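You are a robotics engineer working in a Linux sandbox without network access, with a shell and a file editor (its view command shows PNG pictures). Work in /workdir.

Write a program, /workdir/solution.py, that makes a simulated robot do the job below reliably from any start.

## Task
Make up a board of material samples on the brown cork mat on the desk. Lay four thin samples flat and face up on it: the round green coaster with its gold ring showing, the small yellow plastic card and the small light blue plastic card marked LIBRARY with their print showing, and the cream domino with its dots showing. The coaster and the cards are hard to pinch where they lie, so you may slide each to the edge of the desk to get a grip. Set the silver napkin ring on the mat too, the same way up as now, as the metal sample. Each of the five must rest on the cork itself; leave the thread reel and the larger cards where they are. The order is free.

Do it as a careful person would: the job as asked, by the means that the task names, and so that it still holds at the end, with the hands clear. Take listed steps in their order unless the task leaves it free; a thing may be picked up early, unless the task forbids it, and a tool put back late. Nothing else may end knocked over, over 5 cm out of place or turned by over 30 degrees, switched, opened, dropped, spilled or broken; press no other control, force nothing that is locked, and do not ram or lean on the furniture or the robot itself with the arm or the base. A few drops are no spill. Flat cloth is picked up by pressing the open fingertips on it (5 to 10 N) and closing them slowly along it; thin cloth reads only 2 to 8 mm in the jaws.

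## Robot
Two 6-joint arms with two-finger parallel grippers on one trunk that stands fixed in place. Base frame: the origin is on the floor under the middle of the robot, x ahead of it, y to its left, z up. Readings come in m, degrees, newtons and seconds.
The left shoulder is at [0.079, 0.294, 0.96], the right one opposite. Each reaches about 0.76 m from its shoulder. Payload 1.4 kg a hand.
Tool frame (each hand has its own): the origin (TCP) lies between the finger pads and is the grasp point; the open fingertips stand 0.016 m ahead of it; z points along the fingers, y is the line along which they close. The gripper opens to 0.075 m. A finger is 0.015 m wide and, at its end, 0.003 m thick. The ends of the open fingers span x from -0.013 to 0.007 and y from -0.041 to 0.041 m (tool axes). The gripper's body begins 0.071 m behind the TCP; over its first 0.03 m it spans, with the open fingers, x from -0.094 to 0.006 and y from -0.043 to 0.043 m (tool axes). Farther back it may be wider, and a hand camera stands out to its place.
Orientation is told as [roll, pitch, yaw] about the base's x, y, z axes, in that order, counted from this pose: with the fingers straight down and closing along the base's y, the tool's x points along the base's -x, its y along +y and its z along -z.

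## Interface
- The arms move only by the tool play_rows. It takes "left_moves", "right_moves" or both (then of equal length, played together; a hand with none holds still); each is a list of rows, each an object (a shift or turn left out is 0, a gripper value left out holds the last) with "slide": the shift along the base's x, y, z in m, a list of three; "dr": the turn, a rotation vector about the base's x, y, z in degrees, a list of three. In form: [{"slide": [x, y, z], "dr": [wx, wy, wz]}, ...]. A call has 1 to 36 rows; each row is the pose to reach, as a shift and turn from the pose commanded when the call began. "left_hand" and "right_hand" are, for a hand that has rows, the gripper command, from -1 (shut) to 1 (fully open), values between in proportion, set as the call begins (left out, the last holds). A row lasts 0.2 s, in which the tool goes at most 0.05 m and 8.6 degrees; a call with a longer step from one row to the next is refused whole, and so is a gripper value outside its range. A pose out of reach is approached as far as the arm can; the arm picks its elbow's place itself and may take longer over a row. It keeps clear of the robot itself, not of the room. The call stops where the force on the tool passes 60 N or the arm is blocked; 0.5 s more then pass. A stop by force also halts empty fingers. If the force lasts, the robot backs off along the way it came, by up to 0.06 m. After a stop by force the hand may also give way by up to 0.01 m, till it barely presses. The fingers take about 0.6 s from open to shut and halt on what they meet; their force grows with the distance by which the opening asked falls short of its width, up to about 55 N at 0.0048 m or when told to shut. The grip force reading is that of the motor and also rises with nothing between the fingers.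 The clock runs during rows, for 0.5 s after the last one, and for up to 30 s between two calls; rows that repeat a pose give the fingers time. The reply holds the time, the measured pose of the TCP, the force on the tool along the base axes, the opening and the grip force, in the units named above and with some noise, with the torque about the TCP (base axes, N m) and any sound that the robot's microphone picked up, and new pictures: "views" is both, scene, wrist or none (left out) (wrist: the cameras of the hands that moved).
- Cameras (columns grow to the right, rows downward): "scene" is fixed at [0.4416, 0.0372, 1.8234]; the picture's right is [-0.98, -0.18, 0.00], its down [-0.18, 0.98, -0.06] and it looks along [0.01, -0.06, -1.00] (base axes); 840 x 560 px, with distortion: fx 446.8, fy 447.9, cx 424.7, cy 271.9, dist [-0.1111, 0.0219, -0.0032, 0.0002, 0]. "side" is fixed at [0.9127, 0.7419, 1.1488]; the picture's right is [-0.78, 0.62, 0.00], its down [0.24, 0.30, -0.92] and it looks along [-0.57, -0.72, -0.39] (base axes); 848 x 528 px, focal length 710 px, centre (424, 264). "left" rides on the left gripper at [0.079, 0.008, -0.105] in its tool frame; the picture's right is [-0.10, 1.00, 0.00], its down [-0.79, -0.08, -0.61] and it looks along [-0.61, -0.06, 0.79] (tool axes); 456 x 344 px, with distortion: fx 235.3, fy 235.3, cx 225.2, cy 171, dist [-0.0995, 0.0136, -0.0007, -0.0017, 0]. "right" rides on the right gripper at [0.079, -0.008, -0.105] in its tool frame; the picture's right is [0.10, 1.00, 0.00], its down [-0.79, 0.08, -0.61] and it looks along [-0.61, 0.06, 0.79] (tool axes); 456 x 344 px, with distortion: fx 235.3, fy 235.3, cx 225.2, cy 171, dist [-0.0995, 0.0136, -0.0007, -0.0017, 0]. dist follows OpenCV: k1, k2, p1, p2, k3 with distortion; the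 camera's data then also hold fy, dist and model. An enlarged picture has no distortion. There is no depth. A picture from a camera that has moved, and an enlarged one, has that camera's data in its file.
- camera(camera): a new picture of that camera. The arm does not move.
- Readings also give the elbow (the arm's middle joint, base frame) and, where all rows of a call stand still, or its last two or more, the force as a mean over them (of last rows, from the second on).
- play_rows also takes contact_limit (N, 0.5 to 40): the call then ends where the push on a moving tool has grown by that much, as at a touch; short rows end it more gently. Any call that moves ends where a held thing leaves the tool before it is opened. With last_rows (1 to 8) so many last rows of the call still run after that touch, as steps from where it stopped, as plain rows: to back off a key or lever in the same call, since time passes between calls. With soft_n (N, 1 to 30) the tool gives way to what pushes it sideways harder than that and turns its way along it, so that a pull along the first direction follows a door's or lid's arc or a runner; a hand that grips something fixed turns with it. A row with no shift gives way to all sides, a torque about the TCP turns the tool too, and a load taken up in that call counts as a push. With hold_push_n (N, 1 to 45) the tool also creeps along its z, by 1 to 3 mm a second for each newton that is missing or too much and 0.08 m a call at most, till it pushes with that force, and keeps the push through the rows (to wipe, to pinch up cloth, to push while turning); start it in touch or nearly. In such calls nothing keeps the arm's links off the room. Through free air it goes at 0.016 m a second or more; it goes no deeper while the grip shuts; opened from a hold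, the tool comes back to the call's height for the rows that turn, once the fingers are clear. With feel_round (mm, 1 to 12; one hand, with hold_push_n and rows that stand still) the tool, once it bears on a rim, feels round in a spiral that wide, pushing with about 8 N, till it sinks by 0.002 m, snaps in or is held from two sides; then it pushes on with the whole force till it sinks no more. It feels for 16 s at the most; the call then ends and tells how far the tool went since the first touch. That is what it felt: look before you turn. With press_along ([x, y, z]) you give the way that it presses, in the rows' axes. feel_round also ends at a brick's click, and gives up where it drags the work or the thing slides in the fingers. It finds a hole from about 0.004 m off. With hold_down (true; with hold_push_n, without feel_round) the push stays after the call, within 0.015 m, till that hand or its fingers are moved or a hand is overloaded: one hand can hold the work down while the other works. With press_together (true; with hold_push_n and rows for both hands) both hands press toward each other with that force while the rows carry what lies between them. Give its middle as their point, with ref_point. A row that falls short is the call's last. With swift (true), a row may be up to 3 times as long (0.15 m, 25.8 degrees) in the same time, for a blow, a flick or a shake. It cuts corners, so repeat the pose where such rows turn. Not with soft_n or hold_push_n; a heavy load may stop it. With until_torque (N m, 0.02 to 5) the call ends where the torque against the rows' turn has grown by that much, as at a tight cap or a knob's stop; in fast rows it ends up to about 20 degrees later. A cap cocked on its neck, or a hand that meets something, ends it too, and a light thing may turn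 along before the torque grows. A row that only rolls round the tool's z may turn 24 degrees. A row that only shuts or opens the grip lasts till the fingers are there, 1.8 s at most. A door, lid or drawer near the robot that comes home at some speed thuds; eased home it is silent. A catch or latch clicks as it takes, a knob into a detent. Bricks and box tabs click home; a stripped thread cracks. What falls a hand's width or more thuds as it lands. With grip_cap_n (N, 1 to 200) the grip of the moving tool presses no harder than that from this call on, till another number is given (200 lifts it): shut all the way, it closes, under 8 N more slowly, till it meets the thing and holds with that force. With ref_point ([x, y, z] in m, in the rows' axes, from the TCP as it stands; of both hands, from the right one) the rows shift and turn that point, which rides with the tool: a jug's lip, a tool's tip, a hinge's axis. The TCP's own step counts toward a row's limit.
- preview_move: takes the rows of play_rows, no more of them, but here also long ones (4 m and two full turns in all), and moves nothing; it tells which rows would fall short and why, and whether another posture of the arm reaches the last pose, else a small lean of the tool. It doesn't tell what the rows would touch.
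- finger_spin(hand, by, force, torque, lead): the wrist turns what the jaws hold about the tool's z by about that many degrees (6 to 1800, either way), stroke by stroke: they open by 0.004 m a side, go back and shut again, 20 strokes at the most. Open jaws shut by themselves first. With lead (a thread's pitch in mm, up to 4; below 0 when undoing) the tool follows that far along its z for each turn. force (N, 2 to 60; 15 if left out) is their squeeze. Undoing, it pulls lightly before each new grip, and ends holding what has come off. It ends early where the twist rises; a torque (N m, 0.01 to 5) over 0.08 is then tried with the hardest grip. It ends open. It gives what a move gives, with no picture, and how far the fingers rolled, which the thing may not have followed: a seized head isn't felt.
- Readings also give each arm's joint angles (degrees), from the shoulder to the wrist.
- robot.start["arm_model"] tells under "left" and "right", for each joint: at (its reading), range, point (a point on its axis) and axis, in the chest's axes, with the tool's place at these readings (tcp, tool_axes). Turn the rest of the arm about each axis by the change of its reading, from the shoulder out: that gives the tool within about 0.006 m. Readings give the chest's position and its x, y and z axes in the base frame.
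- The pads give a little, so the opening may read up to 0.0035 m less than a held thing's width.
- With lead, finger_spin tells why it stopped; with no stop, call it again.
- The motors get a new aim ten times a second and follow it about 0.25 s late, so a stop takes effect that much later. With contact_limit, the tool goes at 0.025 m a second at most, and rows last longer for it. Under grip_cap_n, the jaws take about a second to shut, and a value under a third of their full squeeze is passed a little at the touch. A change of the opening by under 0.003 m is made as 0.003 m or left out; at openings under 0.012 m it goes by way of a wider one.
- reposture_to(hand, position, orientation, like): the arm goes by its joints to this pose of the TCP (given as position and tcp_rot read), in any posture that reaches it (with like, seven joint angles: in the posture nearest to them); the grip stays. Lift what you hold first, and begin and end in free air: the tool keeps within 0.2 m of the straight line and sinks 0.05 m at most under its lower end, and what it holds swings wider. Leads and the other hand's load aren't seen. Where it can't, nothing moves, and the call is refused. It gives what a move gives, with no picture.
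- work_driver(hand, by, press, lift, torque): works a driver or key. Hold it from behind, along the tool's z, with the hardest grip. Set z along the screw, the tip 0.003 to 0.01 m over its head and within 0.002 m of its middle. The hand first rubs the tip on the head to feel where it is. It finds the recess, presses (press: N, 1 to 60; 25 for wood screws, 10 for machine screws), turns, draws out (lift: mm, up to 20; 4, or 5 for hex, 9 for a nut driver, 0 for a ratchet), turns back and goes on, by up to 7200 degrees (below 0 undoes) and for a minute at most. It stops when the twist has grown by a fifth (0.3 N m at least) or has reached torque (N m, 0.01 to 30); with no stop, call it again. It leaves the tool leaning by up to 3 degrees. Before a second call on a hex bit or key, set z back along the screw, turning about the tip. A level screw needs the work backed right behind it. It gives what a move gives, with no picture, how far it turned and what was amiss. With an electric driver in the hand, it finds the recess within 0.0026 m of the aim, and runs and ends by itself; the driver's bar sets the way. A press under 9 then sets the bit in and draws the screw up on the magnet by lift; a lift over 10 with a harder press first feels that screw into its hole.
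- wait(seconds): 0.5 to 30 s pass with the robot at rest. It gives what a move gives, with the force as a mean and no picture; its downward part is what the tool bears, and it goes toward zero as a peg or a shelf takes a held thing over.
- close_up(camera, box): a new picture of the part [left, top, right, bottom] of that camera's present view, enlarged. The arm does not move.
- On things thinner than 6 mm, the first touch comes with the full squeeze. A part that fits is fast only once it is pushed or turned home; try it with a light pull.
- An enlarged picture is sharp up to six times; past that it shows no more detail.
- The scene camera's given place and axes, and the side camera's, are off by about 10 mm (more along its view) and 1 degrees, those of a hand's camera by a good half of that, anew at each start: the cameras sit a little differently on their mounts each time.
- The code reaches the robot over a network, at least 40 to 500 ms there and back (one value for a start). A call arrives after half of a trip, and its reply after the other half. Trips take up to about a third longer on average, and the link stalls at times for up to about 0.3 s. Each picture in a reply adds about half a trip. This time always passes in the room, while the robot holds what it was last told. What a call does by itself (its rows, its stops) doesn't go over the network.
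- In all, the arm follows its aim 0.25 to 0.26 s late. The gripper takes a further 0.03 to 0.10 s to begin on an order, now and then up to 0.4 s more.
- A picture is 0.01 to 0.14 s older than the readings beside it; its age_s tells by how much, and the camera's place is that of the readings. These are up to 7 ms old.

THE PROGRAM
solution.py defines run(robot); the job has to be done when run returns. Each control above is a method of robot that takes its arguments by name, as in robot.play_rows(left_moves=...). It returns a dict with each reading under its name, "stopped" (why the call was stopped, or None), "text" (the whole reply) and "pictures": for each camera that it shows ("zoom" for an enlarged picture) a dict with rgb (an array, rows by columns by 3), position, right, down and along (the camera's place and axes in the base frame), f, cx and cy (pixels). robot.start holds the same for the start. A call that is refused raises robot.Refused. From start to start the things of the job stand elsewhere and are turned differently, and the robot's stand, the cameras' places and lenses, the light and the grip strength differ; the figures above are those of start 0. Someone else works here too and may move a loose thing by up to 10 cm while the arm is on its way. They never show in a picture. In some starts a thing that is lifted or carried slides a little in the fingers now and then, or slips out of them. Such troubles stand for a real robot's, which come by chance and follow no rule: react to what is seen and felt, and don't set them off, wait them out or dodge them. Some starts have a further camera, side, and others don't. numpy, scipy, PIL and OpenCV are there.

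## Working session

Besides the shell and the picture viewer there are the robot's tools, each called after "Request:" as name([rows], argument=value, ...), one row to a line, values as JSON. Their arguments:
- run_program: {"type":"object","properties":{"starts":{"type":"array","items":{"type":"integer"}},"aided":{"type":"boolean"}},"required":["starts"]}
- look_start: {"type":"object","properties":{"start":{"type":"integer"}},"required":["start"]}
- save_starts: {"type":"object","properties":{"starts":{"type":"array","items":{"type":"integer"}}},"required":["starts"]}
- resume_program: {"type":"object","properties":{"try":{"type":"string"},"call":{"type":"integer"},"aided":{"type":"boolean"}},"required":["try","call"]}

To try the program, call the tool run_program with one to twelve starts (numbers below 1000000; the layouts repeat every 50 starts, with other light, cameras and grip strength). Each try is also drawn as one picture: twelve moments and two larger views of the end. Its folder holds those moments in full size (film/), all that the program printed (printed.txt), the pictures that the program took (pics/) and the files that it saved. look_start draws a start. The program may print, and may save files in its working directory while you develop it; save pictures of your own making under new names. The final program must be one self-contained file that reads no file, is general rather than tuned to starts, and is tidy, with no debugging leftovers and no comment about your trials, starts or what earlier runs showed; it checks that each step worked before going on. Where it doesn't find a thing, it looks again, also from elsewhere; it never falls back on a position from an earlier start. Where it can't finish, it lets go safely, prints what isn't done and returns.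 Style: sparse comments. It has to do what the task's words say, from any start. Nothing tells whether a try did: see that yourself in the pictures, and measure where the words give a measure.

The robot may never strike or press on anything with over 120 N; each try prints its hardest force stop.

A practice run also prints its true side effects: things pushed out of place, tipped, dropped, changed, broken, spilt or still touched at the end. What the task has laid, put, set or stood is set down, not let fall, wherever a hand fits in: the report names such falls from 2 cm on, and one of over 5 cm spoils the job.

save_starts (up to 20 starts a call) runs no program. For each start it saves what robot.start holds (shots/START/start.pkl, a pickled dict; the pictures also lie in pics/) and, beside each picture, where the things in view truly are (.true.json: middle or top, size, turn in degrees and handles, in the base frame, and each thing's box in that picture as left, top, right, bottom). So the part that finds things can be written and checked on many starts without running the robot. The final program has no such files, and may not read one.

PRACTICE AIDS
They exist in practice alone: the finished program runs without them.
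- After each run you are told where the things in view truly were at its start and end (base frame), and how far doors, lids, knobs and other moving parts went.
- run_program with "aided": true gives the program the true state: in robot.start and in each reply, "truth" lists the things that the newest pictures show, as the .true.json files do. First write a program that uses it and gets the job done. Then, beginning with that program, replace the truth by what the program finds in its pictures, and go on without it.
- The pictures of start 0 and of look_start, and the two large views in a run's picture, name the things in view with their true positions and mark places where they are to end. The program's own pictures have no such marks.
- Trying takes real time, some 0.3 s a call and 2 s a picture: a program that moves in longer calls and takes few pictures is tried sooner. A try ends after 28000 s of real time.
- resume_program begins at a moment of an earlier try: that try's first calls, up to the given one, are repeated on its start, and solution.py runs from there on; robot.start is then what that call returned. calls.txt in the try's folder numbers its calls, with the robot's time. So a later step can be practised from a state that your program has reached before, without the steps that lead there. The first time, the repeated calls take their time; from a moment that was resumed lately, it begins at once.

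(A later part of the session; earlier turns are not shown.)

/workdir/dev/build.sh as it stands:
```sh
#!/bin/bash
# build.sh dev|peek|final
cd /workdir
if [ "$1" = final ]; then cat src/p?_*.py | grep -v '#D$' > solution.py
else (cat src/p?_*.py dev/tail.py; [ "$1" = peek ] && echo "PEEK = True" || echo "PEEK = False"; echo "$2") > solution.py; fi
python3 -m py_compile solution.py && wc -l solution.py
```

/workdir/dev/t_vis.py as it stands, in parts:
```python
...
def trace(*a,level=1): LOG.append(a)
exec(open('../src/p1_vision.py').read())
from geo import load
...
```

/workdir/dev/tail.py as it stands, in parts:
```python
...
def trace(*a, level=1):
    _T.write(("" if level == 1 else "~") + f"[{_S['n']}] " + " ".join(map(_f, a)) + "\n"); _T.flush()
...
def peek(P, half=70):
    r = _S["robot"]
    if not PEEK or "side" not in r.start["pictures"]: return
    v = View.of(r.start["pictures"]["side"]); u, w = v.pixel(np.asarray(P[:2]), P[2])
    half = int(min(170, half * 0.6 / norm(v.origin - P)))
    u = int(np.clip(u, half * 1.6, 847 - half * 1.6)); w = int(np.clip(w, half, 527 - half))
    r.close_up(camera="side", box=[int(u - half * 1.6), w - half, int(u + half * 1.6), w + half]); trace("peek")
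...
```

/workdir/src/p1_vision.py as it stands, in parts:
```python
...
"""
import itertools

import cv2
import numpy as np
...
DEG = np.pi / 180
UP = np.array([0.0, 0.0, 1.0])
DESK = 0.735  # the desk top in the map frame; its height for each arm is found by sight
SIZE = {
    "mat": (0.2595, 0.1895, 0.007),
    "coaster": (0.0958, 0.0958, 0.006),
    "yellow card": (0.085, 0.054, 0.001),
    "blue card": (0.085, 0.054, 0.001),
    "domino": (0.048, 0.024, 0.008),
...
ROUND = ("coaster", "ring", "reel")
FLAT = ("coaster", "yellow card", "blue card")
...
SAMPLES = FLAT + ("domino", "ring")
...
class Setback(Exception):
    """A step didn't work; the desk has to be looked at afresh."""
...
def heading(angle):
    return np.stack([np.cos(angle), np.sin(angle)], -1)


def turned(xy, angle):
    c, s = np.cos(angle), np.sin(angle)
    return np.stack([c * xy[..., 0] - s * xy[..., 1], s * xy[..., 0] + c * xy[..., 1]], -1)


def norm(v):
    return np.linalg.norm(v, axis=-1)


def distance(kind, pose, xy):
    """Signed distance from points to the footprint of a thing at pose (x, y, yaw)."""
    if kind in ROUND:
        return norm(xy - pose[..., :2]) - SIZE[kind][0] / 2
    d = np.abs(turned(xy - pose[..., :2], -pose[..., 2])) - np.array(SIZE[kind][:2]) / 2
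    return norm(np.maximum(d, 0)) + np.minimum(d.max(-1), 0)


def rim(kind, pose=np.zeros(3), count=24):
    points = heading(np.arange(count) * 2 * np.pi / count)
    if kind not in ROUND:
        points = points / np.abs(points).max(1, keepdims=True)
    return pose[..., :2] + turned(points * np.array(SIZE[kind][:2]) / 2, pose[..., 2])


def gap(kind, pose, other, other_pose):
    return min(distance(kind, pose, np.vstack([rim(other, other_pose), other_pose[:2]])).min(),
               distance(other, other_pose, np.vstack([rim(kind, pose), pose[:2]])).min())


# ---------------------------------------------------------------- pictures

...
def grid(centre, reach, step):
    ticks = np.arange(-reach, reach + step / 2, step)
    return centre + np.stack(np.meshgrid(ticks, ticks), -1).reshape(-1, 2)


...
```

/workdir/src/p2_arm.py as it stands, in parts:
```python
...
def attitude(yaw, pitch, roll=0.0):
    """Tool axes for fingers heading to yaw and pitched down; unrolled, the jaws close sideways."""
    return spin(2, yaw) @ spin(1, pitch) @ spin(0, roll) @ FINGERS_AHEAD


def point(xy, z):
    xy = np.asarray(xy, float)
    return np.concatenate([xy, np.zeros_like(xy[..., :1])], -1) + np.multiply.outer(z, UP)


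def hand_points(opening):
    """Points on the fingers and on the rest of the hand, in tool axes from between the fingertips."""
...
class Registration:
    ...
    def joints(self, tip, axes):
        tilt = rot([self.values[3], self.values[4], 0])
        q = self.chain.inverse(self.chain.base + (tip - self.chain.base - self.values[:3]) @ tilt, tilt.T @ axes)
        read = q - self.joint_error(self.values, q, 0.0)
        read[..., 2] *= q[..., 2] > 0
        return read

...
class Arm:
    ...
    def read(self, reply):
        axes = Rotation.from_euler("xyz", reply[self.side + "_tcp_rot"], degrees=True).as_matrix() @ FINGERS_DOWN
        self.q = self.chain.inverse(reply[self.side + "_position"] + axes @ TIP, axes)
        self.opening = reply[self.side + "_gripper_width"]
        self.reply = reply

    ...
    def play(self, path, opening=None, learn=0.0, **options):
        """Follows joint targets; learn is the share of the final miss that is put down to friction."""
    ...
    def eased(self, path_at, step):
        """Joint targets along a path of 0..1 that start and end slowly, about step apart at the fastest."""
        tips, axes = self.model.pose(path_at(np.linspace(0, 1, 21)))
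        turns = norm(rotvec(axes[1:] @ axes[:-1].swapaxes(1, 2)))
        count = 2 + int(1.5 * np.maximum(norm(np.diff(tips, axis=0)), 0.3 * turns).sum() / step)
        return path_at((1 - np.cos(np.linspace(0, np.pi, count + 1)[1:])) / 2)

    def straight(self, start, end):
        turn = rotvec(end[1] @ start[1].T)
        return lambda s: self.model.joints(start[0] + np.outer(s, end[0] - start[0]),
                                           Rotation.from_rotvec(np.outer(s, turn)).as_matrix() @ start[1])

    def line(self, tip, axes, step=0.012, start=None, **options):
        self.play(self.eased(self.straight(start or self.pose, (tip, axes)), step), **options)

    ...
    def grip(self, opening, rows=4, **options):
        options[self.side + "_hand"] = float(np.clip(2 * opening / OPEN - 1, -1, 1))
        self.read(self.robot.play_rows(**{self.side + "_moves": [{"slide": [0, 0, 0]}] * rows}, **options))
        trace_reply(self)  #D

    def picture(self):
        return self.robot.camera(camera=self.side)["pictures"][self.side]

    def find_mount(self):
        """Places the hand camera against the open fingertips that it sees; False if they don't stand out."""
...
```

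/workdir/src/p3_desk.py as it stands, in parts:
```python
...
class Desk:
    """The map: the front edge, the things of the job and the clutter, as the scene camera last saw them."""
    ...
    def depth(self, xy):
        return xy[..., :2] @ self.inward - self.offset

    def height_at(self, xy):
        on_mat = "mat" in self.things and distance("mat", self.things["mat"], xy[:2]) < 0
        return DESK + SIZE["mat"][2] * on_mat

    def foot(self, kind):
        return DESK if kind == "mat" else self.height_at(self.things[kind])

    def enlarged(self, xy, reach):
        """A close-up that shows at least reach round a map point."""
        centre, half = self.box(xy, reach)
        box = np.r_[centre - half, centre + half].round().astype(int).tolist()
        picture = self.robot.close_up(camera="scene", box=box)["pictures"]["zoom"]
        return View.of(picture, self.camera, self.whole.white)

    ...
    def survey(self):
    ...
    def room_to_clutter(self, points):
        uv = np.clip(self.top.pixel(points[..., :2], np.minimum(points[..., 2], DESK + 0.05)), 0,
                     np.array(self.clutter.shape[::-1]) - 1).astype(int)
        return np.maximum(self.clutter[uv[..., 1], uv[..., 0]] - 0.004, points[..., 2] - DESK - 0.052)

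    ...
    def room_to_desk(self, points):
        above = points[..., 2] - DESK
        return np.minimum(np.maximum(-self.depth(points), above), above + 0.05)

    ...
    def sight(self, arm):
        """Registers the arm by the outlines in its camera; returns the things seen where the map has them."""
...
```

```bash
cd /workdir/src; cat > p4_plan.py <<'E'
# ---------------------------------------------------------------- planning

SLACK = 4 * DEG
INSET = 0.010  # how far inside the edge the middle of an overhanging thing stays
REACH = {"coaster": 0.735, "yellow card": 0.72, "blue card": 0.72, "domino": 0.64, "ring": 0.64}


def combinations(*ranges):
    return [axis.ravel() for axis in np.meshgrid(*ranges, indexing="ij")]


def gaps(kind, poses, other, pose):
    """The gap between a thing at each of many poses and another thing; below zero where they overlap."""
    if kind in ROUND:
        return distance(other, pose, poses[..., :2]) - SIZE[kind][0] / 2
    if other in ROUND:
        return distance(kind, poses, pose[:2]) - SIZE[other][0] / 2
    c, s = abs(np.cos(poses[..., 2:] - pose[2])), abs(np.sin(poses[..., 2:] - pose[2]))
    a, b = np.array(SIZE[kind][:2]) / 2, np.array(SIZE[other][:2]) / 2
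    apart = poses[..., :2] - pose[:2]
    return np.maximum((abs(turned(apart, -poses[..., 2])) - a - c * b - s * b[::-1]).max(-1),
                      (abs(turned(apart, -pose[2])) - b - c * a - s * a[::-1]).max(-1))


def extent(kind, poses, angle):
    """How far a thing reaches from its middle in the direction of angle."""
    if kind in ROUND:
        return SIZE[kind][0] / 2 + 0 * (poses[..., 2] - angle)
    return abs(heading(angle - poses[..., 2])) @ SIZE[kind][:2] / 2


def border(kind, poses, mat):
    """How much cork shows round a thing at its narrowest; below zero where it sticks out."""
    reach = np.stack([extent(kind, poses, mat[2] + turn) for turn in (0, np.pi / 2)], -1)
    return (np.array(SIZE["mat"][:2]) / 2 - abs(turned(poses[..., :2] - mat[:2], -mat[2])) - reach).min(-1)


@dataclass
class Hold:
    """How a hand stands to a thing: fingertips at offset and heading at turn in the thing's own axes."""
    kind: str
    offset: np.ndarray
    turn: float
    pitch: float
    roll: float
    span: float  # a flat thing's reach into the jaws, or a thick one's width between them
    score: float

    def at(self, pose, z, pitch=None):
        return (point(pose[..., :2] + turned(self.offset, pose[..., 2]), z),
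                attitude(pose[..., 2] + self.turn, self.pitch if pitch is None else pitch, self.roll))

    @property
    def ahead(self):
        """How far the thing stands out beyond the fingertips."""
        return float(extent(self.kind, np.zeros(3), self.turn) - self.offset @ heading(self.turn))


def best_clear(score, room_of, wanted, least, batch=120):
    """The index and worth of the best candidate once the room round it counts too; None if all are too tight."""
    order = np.argsort(-score)[:np.isfinite(score).sum()]
    best = None
    for first in range(0, len(order), batch):
        some = order[first:first + batch]
        if best and best[1] >= score[some[0]]:
            break
        room = room_of(some)
        worth = np.where(room > least, score[some] - np.maximum(1 - room / wanted, 0), -np.inf)
        if worth.max() > (best[1] if best else -np.inf):
            best = some[worth.argmax()], worth.max()
    return best


def plan_pinch(desk, arm, kind, pose):
    """The best way to take a thing that overhangs the edge by its faces."""
    across = np.arctan2(desk.inward[1], desk.inward[0])
    yaw, pitch, roll, aside = combinations(across + np.arange(-56, 57, 8) * DEG, np.arange(10, 41, 5) * DEG,
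                                           [-np.pi / 2, np.pi / 2], np.arange(-0.04, 0.041, 0.005))
    axes, level = attitude(yaw, pitch, roll), attitude(yaw, 0.0, roll)[:, :2].swapaxes(1, 2)
    face = hand_points(0)[0]
    face = face[face[:, 1] == 0]
    standoff = 0.0035 + (face[face[:, 2] > -0.03] @ axes[:, :2].swapaxes(1, 2) @ desk.inward).max(1)
    xy = pose[:2] - np.outer(desk.depth(pose) + standoff, desk.inward) + np.outer(aside, turned(desk.inward, np.pi / 2))
    pad = np.column_stack(combinations(np.linspace(-0.009, 0.007, 5), [0], np.linspace(-0.022, 0, 8)))
    overlap = np.clip(0.3 - distance(kind, pose, xy[:, None] + pad @ level) / 0.004, 0, 1).mean(1)
    lever = turned(pose[:2] - xy, -yaw)
    tips = point(xy, DESK - 0.003)
    behind = tips - point(0.05 * heading(yaw), 0.0)
    slack = np.min([arm.slack(tip, axes) for tip in (tips, behind, behind + 0.08 * UP, tips + 0.06 * UP)], 0)
    score = overlap - abs(lever[:, 1]) / 0.08 - pitch / (80 * DEG)
    score[(slack < SLACK) | (overlap < 0.35)] = -np.inf
    best = best_clear(score, lambda i: np.minimum(desk.room(tips[i], axes[i], 0.04, (kind,)),
                                                  desk.room(behind[i], axes[i], 0.02, (kind,))), 0.015, 0.003)
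    if best is None:
        return None
    i = best[0]
    edge = (rim(kind, pose, 96) - xy[i]) @ level[i].T
    under = (edge[:, 0] < 0.009) & (edge[:, 0] > edge[:, 2] - 0.008)
    return Hold(kind, turned(xy[i] - pose[:2], -pose[2]), yaw[i] - pose[2], pitch[i], roll[i],
                -edge[under, 2].min(), best[1])


def plan_grasp(desk, arm, kind, pose):
    """The best way to take the domino or the ring by its sides."""
    turns = np.arange(0, 360, 6 if kind in ROUND else 90) * DEG
    turn, pitch, back = combinations(turns, np.arange(44, 91, 2) * DEG, [0.0] if kind in ROUND else [-0.008, 0, 0.008])
    span = 2 * extent(kind, np.zeros(3), turn + np.pi / 2)
    forward = 0.012 * np.cos(pitch) if kind in ROUND else 0.004 * np.cos(pitch) - back * (span < 0.03)
    offset = forward[:, None] * heading(turn)
    tips = point(pose[:2] + turned(offset, pose[2]), desk.height_at(pose) + grasp_height(kind, pitch))
    axes = attitude(pose[2] + turn, pitch)
    slack = np.minimum(arm.slack(tips, axes), arm.slack(*approach(tips, axes)))
    score = -abs(pitch - 62 * DEG) / (40 * DEG) - span / 0.1 - abs(arm.model.joints(tips, axes)[:, 5]) / 4 - abs(back) / 0.08
    score[slack < SLACK] = -np.inf

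    def room(some):
        return np.array([desk.room(tips[i], axes[i], span[i] + 0.018, (kind, "mat")) for i in some])

    def room_off_mat(some):
        return np.array([desk.room(tips[i], axes[i], span[i] + 0.018, (kind,)) for i in some])

    best = best_clear(score, room if desk.height_at(pose) > DESK else room_off_mat, 0.014, 0.001)
    return best and Hold(kind, offset[best[0]], turn[best[0]], pitch[best[0]], 0.0, span[best[0]], best[1])


def grasp_height(kind, pitch):
    """The fingertips' height over the foot of a thing that is held by its sides."""
    return (0.006 if kind == "ring" else 0.0005) + 0.005 * np.cos(pitch)


def approach(tip, axes, height=0.05):
    return tip + height * UP - 0.6 * height * axes[..., 2] * [1, 1, 0], axes


def path_gap(desk, kind, stops):
    """The least gap to other things on a slide through stops, forgiving those that are tight at its start."""
    poses = np.vstack([np.linspace(a, b, 2 + int(norm(b - a) / 0.006)) for a, b in zip(stops, stops[1:])])
    lines = [gaps(kind, poses, other, pose) for other, pose in desk.things.items()
             if other != kind and not (other == "mat" and desk.height_at(stops[0]) > DESK)]
    lines.append(desk.room_to_clutter(point(rim(kind, poses[:, None]), DESK)).min(1))
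    allowance = np.maximum(0.02 - 0.25 * norm(poses - poses[0]), 0)
    return min((line + np.minimum(allowance, max(0.012 - line[0], 0))).min() for line in lines)


def plan_press(desk, arm, kind, stops):
    """How the shut fingertips can bear on a thing all along a slide through stops."""
    pose = stops[0]
    yaw, pitch, roll = combinations(np.arange(-90, 91, 10) * DEG, np.arange(30, 91, 5) * DEG, [-np.pi / 2, 0, np.pi / 2])
    axes = attitude(yaw, pitch, roll)
    spot = 0.012 * desk.inward * (kind in FLAT and desk.depth(stops[-1]) < 0.03)
    lead = spot + (0.004 * (roll == 0) * np.minimum(3 * np.cos(pitch), 1))[:, None] * heading(yaw)
    path = np.vstack([np.linspace(a, b, 2 + int(norm(b - a) / 0.03)) for a, b in zip(stops, stops[1:])])
    tips = point(path[:, None, :2] + lead, desk.height_at(pose) + SIZE[kind][2])
    slack = np.minimum(arm.slack(tips - 0.01 * UP, axes), arm.slack(*approach(tips, axes))).min(0)
    score = -abs(pitch - 80 * DEG) / (50 * DEG) - abs(roll) / 3 - abs(arm.model.joints(tips[0], axes)[:, 5]) / 4
    score[slack < SLACK] = -np.inf
    best = best_clear(score, lambda i: desk.room(tips[:, i], axes[i], 0, (kind, "mat")).min(0), 0.015, 0.003, 30)
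    return best and Hold(kind, turned(lead[best[0]], -pose[2]), yaw[best[0]] - pose[2], pitch[best[0]], roll[best[0]],
                         0.0, best[1])


def plan_slide_to_edge(desk, arm, kind):
    """The stops and the press of the best slide to a place where the thing can be pinched."""
    pose = desk.things[kind]
    nearest = pose - np.r_[(desk.depth(pose) - INSET) * desk.inward, 0]
    best, plan = -np.inf, None
    for aside in sorted(np.arange(-0.24, 0.241, 0.015), key=abs):
        end = nearest + np.r_[aside * turned(desk.inward, np.pi / 2), 0]
        if 0.85 - norm(end - pose) / 0.6 < best:
            break
        routes = [[pose, end]]
        if path_gap(desk, kind, routes[0]) < 0.008:
            routes += [[pose, np.r_[xy, pose[2]], end] for xy in grid((pose + end)[:2] / 2, 0.09, 0.03)
                       if desk.depth(xy) > 0.03]
        rooms = np.array([path_gap(desk, kind, stops) for stops in routes])
        worth = [-norm(np.diff(stops, axis=0)).sum() / 0.6 - 0.1 * (len(stops) - 2) for stops in routes]
        worth = np.where(rooms > 0.003, worth - np.maximum(1 - rooms / 0.012, 0), -np.inf)
        if worth.max() + 0.85 <= best:
            continue
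        pinch = plan_pinch(desk, arm, kind, end)
        if pinch and worth.max() + pinch.score > best:
            press = plan_press(desk, arm, kind, routes[worth.argmax()])
            if press:
                best, plan = worth.max() + pinch.score, (routes[worth.argmax()], press)
    return plan


def plan_place(desk, arm, hold, later):
    """The pose on the mat and the hand's pitch that leave the most room all round, also for the later things."""
    mat, top = desk.things["mat"], DESK + SIZE["mat"][2]
    spots = mat[:2] + turned(np.column_stack(combinations(np.linspace(-0.108, 0.108, 37), np.linspace(-0.072, 0.072, 25))), mat[2])

    def crowding(room):
        return np.exp(-np.maximum(room, -0.03) / 0.006)

    def choices(kind, yaws):
        poses = np.column_stack([np.repeat(spots, len(yaws), 0), np.tile(yaws, len(spots))])
        rooms = [border(kind, poses, mat) + 0.003, desk.depth(poses) - extent(kind, poses, 0.0) + 0.015]
        rooms += [gaps(kind, poses, other, pose) for other, pose in desk.things.items()
                  if other not in ("mat", hold.kind) and (kind == hold.kind or other not in later)]
        keep = np.min(rooms, 0) > 0.003
        return poses[keep], crowding(np.array(rooms)).sum(0)[keep]

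    poses, cost = choices(hold.kind, np.arange(-90, 91, 7.5) * DEG - hold.turn)
    pitches = np.full(len(poses), np.nan)
    flat = hold.kind in FLAT
    z = top + (0.005 if flat else grasp_height(hold.kind, hold.pitch))
    for pitch in np.array([42, 37, 32]) * DEG if flat else [hold.pitch]:
        tips, axes = hold.at(poses, z, pitch)
        behind = tips - 0.05 * flat * axes[..., 2] * [1, 1, 0]
        slack = np.min([arm.slack(tips, axes), arm.slack(tips + 0.04 * UP, axes), arm.slack(*approach(behind, axes))], 0)
        pitches[slack > SLACK + 3 * DEG] = pitch
    cost = np.nan_to_num(cost + 0.3 * flat * (pitches - 32 * DEG), nan=np.inf)
    cost += 0.03 * abs(np.arctan2(*heading(poses[:, 2] - desk.things[hold.kind][2]).T[::-1]))
    options = {hold.kind: (poses, cost)}
    for kind, other_arm in later.items():
        others, other_cost = choices(kind, mat[2] + np.array([0] if kind in ROUND else [0, np.pi / 2]))
        if len(others):
            options[kind] = others, other_cost + crowding(REACH[kind] + 0.01 - norm(others[:, :2] - other_arm.chain.base[:2]))

    def costs(kind, layout):
        return options[kind][1] + sum(crowding(gaps(kind, options[kind][0], other, options[other][0][i]))
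                                      for other, i in layout.items() if other != kind)

    def room(some):
        tips, axes = hold.at(poses[some], z, pitches[some])
        if flat:
            return np.min([desk.room(tips - back * axes[..., 2] * [1, 1, 0], axes, 0, (hold.kind, "mat"))
                           for back in (0, hold.span)], 0)
        return desk.room(tips, axes, hold.span + 0.012, (hold.kind, "mat"))

    if not np.isfinite(cost).any():
        return None
    random, layouts = np.random.default_rng(0), []
    for _ in range(1 + 12 * len(later)):
        layout = {kind: random.integers(len(poses)) for kind, (poses, _) in options.items()}
        for kind in 4 * list(random.permutation(list(options))):
            layout[kind] = costs(kind, layout).argmin()
        layouts.append((sum(costs(kind, layout)[i] + options[kind][1][i] for kind, i in layout.items()), layout))
    total, layout = min(layouts, key=lambda entry: entry[0])
    best = best_clear(-2 * costs(hold.kind, layout), room, 0.008, -0.001)
    trace("layout", total / 2, best, {k: options[k][0][i].round(3) for k, i in layout.items()})  #D
    return best and (poses[best[0]], pitches[best[0]])


E
python3 - <<'E'
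s=open('p1_vision.py').read()
s=s.replace("import itertools\n","import itertools\nfrom dataclasses import dataclass\n")
a=s.index("def gap(kind"); b=s.index("# ---------------------------------------------------------------- pictures")
s=s[:a]+s[b:]
open('p1_vision.py','w').write(s)
E
cat > p5_job.py <<'E'
# ---------------------------------------------------------------- the job

class Job:
    def __init__(self, robot):
        self.robot, self.desk = robot, Desk(robot)
        self.arms = [Arm(robot, "left"), Arm(robot, "right")]

    def travel(self, arm, goal, opening=None):
        """Swings the empty hand to goal joints, arching over what is in the way."""
        def path_at(s):
            return arm.q + np.outer(s, goal - arm.q) - np.outer(np.sin(np.pi * s), [0, arch, 0, 0, 0, 0])

        s = np.linspace(0, 1, 31)
        for arch in np.arange(0, 25, 3) * DEG:
            if self.desk.clutter is None:
                break
            tips, axes = arm.model.pose(path_at(s))
            fingers = tips[:, None] + hand_points(OPEN)[0] @ axes.swapaxes(1, 2)
            room = np.minimum(self.desk.room(tips, axes, OPEN), self.desk.room_to_desk(fingers).min(1))
            wanted = np.minimum(0.03, np.minimum(room[0] + 0.05 * s, room[-1] + 0.05 * (1 - s)) - 0.004)
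            if (room > wanted).all() and arm.chain.slack(path_at(s)).min() > 0:
                break
        trace("travel", arm.side, goal / DEG, "arch", arch / DEG)  #D
        arm.play(arm.eased(path_at, 0.04), opening, learn=0.15)

    def park(self, arm):
        if abs(arm.q - arm.rest).max() > 4 * DEG:
            self.travel(arm, arm.rest, OPEN)

    def register(self, arm):
        """Shows the hand camera the mat and the flat things from many postures."""
        desk = self.desk
        targets = [desk.things["mat"]] + [desk.things[kind] for kind in FLAT
                                          if kind in desk.things and self.arm_for(kind) is arm]
        yaw, pitch, roll, away, target = combinations(np.arange(-75, 76, 15) * DEG, np.arange(25, 91, 13) * DEG,
                                                      np.arange(-90, 91, 45) * DEG, [0.27, 0.34, 0.42], range(len(targets)))
        axes = attitude(yaw, pitch, roll)
        gaze = axes @ arm.model.mount[1] @ [0, -0.35, 0.94]
        tips = point(np.array(targets)[target, :2], DESK) - away[:, None] * gaze - axes @ arm.model.mount[0]
        qs = arm.model.joints(tips, axes)
        usable = (arm.chain.slack(qs) > 8 * DEG) & (tips[:, 2] > DESK + 0.125) & (gaze[:, 2] < -0.6)
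        usable &= tips[:, 1] * arm.outward > -0.12
        qs, away, target = qs[usable], away[usable], target[usable]
        visited, mounted = [], False
        while len(arm.model.fixes) < 8 or not mounted:
            if len(visited) > 16:
                raise Setback(f"the {arm.side} arm couldn't be registered to the desk")
            if visited:
                novelty = norm((qs[:, None] - qs[visited]) * [2, 1, 1, 1, 1, 0.7]).min(1)
            else:
                novelty = away - abs(qs[:, 4:]).sum(1)
            visited.append((novelty - 10 * (target > 0) * (len(arm.model.fixes) < 3)).argmax())
            self.travel(arm, qs[visited[-1]], OPEN)
            mounted = mounted or arm.find_mount()
            if mounted:
                desk.sight(arm)
        trace("registered", arm.model.values[:3] * 1000, arm.model.values[3:] / DEG)  #D

    def arm_for(self, kind):
        return min(self.arms, key=lambda arm: norm(self.desk.things[kind][:2] - arm.chain.base[:2]))

    def hover(self, arm, tip, axes, opening):
        self.travel(arm, arm.model.joints(tip, axes), opening)
        return self.desk.sight(arm)

    def slide(self, arm, stops, press):
        """Drags a thing through stops under the shut fingertips."""
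        kind = press.kind
        z = self.desk.foot(kind) + SIZE[kind][2] + 0.004 * np.cos(press.pitch)
        tip, axes = press.at(stops[0], z)
        trace("SLIDE", kind, np.array(stops), press)  #D
        self.hover(arm, *approach(tip, axes), OPEN)
        arm.reach(tip + 0.01 * UP, axes, within=0.003, opening=0, grip_cap_n=20)
        sunk = -0.010 * UP
        arm.line(tip + sunk, axes, step=0.006)
        trace("pressed", (arm.pose[0] - tip) * 1000)  #D
        peek(tip)  #D
        for start, end in zip(stops, stops[1:]):
            tip = press.at(end, z)[0]
            arm.line(tip + sunk, axes, step=0.008, start=(press.at(start, z)[0] + sunk, axes))
            trace("slid", (arm.pose[0] - tip) * 1000)  #D
        peek(tip)  #D
        arm.line(tip + 0.015 * UP, axes, step=0.008, start=(tip + sunk, axes))
        arm.line(*approach(tip, axes), step=0.025)

    def pinch(self, arm, hold):
        """Takes an overhanging thing by its faces and tips it up about its far side."""
        kind, thickness = hold.kind, SIZE[hold.kind][2]
        rise = hold.span * np.tan(hold.pitch)
        tip, axes = hold.at(self.desk.things[kind], DESK + (thickness - rise) / 2)
        back = -axes[:, 2] * [1, 1, 0] / np.cos(hold.pitch)
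        behind = tip + min(hold.span + 0.018, 0.05) * back
        snug = rise * np.cos(hold.pitch) + thickness
        trace("PINCH", hold, tip, arm.model.joints(tip, axes) / DEG)  #D
        self.hover(arm, behind + 0.08 * UP, axes, OPEN)
        arm.reach(behind, axes, within=0.003, opening=snug + 0.026, step=0.02)
        arm.reach(tip, axes)
        peek(tip)  #D
        arm.grip(max(snug + 0.005, 0.013), rows=2, grip_cap_n=200)
        lifted = point(tip[:2], DESK + thickness / 2 + hold.ahead * np.sin(hold.pitch))
        arm.play(arm.straight(arm.pose, (lifted, axes))(np.array([0.6, 0.9, 1, 1])), opening=0)
        peek(tip)  #D
        trace("pinched", arm.opening, (arm.pose[0] - lifted) * 1000)  #D
        arm.line(lifted + 0.015 * UP - 0.02 * back, axes)
        peek(tip)  #D

    def grasp(self, arm, hold):
        """Takes the domino or the ring by its sides."""
        kind = hold.kind
        tip, axes = hold.at(self.desk.things[kind], self.desk.foot(kind) + grasp_height(kind, hold.pitch))
        trace("GRASP", hold, tip, arm.model.joints(tip, axes) / DEG)  #D
        self.hover(arm, *approach(tip, axes, 0.07), hold.span + 0.018)
        arm.reach(tip + (SIZE[kind][2] + 0.003) * UP, axes, within=0.003)
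        arm.reach(tip, axes, within=0.002)
        arm.grip(0, rows=6, grip_cap_n=25)
        peek(tip)  #D
        trace("grasped", arm.opening, (arm.pose[0] - tip) * 1000)  #D
        arm.line(tip + 0.02 * UP, axes)

    def carry(self, arm, hold, tip, axes):
        goal = arm.model.joints(tip, axes)
        arm.play(arm.eased(lambda s: arm.q + np.outer(s, goal - arm.q) - np.outer(np.sin(np.pi * s), [0, 0.05, 0, 0, 0, 0]), 0.025))

    def lay(self, arm, hold, pose, pitch):
        """Rests a pinched thing's far side on the mat, then lowers its near side off the under finger."""
        top, thickness = DESK + SIZE["mat"][2], SIZE[hold.kind][2]
        tip, axes = hold.at(pose, top, pitch)
        forward, normal = axes[:, 2] * [1, 1, 0] / np.cos(pitch), axes[:, 1] * np.sign(axes[2, 1])
        touching = tip + hold.ahead * (forward - axes[:, 2]) + thickness / 2 * normal
        trace("LAY", pose, pitch / DEG, arm.model.joints(tip, axes) / DEG)  #D
        self.carry(arm, hold, touching + 0.02 * UP, axes)
        self.desk.enlarged(tip[:2], 0.12); arm.picture()  #D
        arm.reach(touching, axes, within=0.002)
        peek(tip)  #D
        opening = 0.03
        under = (opening / 2 + 0.003) * normal
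        arm.play(arm.straight(arm.pose, (tip + under + 0.003 * UP, axes))(np.array([0.2, 0.5, 0.8, 1, 1])), opening=opening)
        peek(tip)  #D
        arm.line(tip + under + 0.003 * UP - (hold.span + 0.012) * forward, axes, step=0.006)
        peek(tip)  #D
        arm.line(*approach(*arm.pose), step=0.025)

    def stand(self, arm, hold, pose, pitch):
        """Sets down a thing that is held by its sides."""
        tip, axes = hold.at(pose, DESK + SIZE["mat"][2] + grasp_height(hold.kind, pitch))
        trace("STAND", pose, arm.model.joints(tip, axes) / DEG)  #D
        self.carry(arm, hold, tip + 0.025 * UP, axes)
        arm.reach(tip + 0.008 * UP, axes, within=0.002)
        arm.line(tip - 0.001 * UP, axes, step=0.004)
        peek(tip)  #D
        arm.grip(hold.span + 0.012)
        arm.line(tip + 0.04 * UP, axes)

    def move_to_mat(self, kind, later):
        desk, arm = self.desk, self.arm_for(kind)
        if kind in FLAT:
            self.slide(arm, *plan_slide_to_edge(desk, arm, kind))
            self.park(arm)
            desk.survey()
            trace("depth", desk.depth(desk.things[kind]))  #D
        hold = (plan_pinch if kind in FLAT else plan_grasp)(desk, arm, kind, desk.things[kind])
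        if hold is None:
            raise Setback("no hold")
        place = plan_place(desk, arm, hold, {other: self.arm_for(other) for other in later})
        (self.pinch if kind in FLAT else self.grasp)(arm, hold)
        (self.lay if kind in FLAT else self.stand)(arm, hold, *place)

    def work(self):
        for arm in self.arms:
            self.park(arm)
        self.desk.survey()
        for arm in self.arms:
            self.register(arm)
            self.park(arm)
        for i, kind in enumerate(SAMPLES):
            try:
                self.move_to_mat(kind, SAMPLES[i + 1:])
            except Setback as setback:
                trace("SETBACK", setback)  #D
            for arm in self.arms:
                self.park(arm)
            self.desk.survey()


def run(robot):
    Job(robot).work()
E
../dev/build.sh peek
```

```text
1305 solution.py
```

Request:
run_program(starts=[0], aided=true)

```text
start 0: the program crashed; ended at 43 s after 19 calls; force stops 0; side effects: none; picture: runs/005_start0/film.png
truly, at the start (base frame, m): coaster middle [0.555, -0.132, 0.739], turned 90.0 degrees; cork mat middle [0.533, 0.127, 0.739], turned -84.0 degrees; expired card middle [0.526, -0.356, 0.736], turned 12.0 degrees; expired card middle [0.462, 0.38, 0.736], turned 26.0 degrees; domino middle [0.706, -0.109, 0.74], turned 115.0 degrees; napkin ring middle [0.593, 0.345, 0.75], turned 139.0 degrees
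truly, at the end (base frame, m): coaster middle [0.555, -0.132, 0.739], turned 90.0 degrees; cork mat middle [0.533, 0.127, 0.739], turned -84.0 degrees; expired card middle [0.526, -0.356, 0.736], turned 12.0 degrees; expired card middle [0.462, 0.38, 0.736], turned 26.0 degrees; domino middle [0.706, -0.109, 0.74], turned 115.0 degrees; napkin ring middle [0.593, 0.345, 0.75], turned 139.0 degrees
truly, parts that move: label printer power button slides from 0 (shut) to 2 (open) mm: -0 at the start, -0 to -0 on the way, -0 at the end
Traceback (most recent call last):
  File "solution.py", line 1301, in run
    try: _run(_S["robot"])
         ~~~~^^^^^^^^^^^^^
  File "solution.py", line 1253, in run
    Job(robot).work()
    ~~~~~~~~~~~~~~~^^
  File "solution.py", line 1240, in work
    self.register(arm)
    ~~~~~~~~~~~~~^^^^^
  File "solution.py", line 1120, in register
    self.travel(arm, qs[visited[-1]], OPEN)
    ~~~~~~~~~~~^^^^^^^^^^^^^^^^^^^^^^^^^^^^
  File "solution.py", line 1091, in travel
    arm.play(arm.eased(path_at, 0.04), opening, learn=0.15)
    ~~~~~~~~^^^^^^^^^^^^^^^^^^^^^^^^^^^^^^^^^^^^^^^^^^^^^^^
  File "solution.py", line 568, in play
    raise Setback(f"the {self.side} arm stopped short: {self.reply['stopped'] or 'out of reach'}")
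<run_path>.Setback: the left arm stopped short: out of reach
```

```bash
cd /workdir; grep -v '^~.*\(ring\|reel\)?' runs/005_start0/trace.txt | grep -v TRUE | cut -c1-330 | head -30
```

```text
[0] travel left [ 49.42 -91.67  99.32  72.38  -0.77   4.36] arch 0.0
~[1]   play left 3.7 [0.228  0.4976 0.9274] w 0.075 0.0 F [1.9, 0.8, -0.3]
[1] travel right [-49.42 -91.67  99.34  72.37   0.77  -4.35] arch 0.0
~[2]   play right 6.3 [ 0.2278 -0.4983  0.9283] w 0.075 0.0 F [2.6, -2.7, 1.1]
~[3] edge score 0.7244
[8] level [-0.1856 -0.2297] 0.0194
~[8] edge score 0.7256
[8] survey [0.9976 0.0686] 0.4358 mat:0.523,0.125,96 coaster:0.547,-0.134,0 yellow card:0.518,-0.358,12 blue card:0.452,0.378,26 domino:0.697,-0.111,-64 ring:0.582,0.343,0 reel:0.670,-0.195,0
[8] travel left [-21.54 -66.06  52.32  90.34   1.47  -6.38] arch 0.0
~[9]   play left 17.4 [0.42 0.16 1.  ] w 0.075 0.0 F [-2.7, 1.5, -2.1]
[10] mount left [-7.8   1.42  1.61] 0.0004
[11] sight left [('mat', 126, 1.0), ('coaster', 37, 1.0), ('yellow card', 27, 1.0)] [-15.85  -6.09   3.67] [-2.36 -1.7  -2.34]
[11] travel left [ -35.21 -131.82  151.42   19.65   15.8    77.23] arch 0.0
~[12]   play left 22.7 [0.3076 0.2169 0.9203] w 0.075 0.1 F [4.1, 0.6, 1.1]
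[13] sight left [('mat', 98, 1.0), ('coaster', 27, 1.0)] [-0.55 -1.14  2.87] [ 0.9658 -0.6395 -0.0549]
[13] travel left [-20.97 -97.57 128.12  20.05   3.75 -94.64] arch 0.0
~[14]   play left 30.8 [0.3736 0.1328 0.8995] w 0.075 0.2 F [-1.8, 0.4, -0.7]
~[15]   play left 31.6 [0.3739 0.1334 0.8997] w 0.075 0.0 F [-2.4, -0.5, -0.4]
[16] sight left [('mat', 120, 1.0)] [-1.69 -2.06 -0.23] [-0.0175  0.1915 -0.1153]
[16] travel left [  54.42 -111.56  119.85   65.49  -36.1   109.22] arch 0.0
~[17]   play left 38.2 [0.257  0.4692 0.9464] w 0.075 0.0 F [1.2, -1.7, -1.5]
[18] sight left [('mat', 68, 1.0), ('blue card', 40, 0.7)] [-0.99  2.48  0.4 ] [ 0.0761 -0.6529  0.2044]
[18] travel left [  38.78 -135.41  132.92   59.82  -23.21  -58.02] arch 0.0
[19]   play left 42.5 [0.2301 0.3844 0.9385] w 0.075 0.0 F [-0.3, 1.6, 1.8] left hand out of reach, approached as far as the arm can: row 17 (row 17: the arm would meet the robot's body; short by 0.01 m and 10.0 degrees)
[19] CRASH Traceback (most recent call last):
  File "solution.py", line 1301, in run
    try: _run(_S["robot"])
         ~~~~^^^^^^^^^^^^^
  File "solution.py", line 1253, in run
    Job(robot).work()
```

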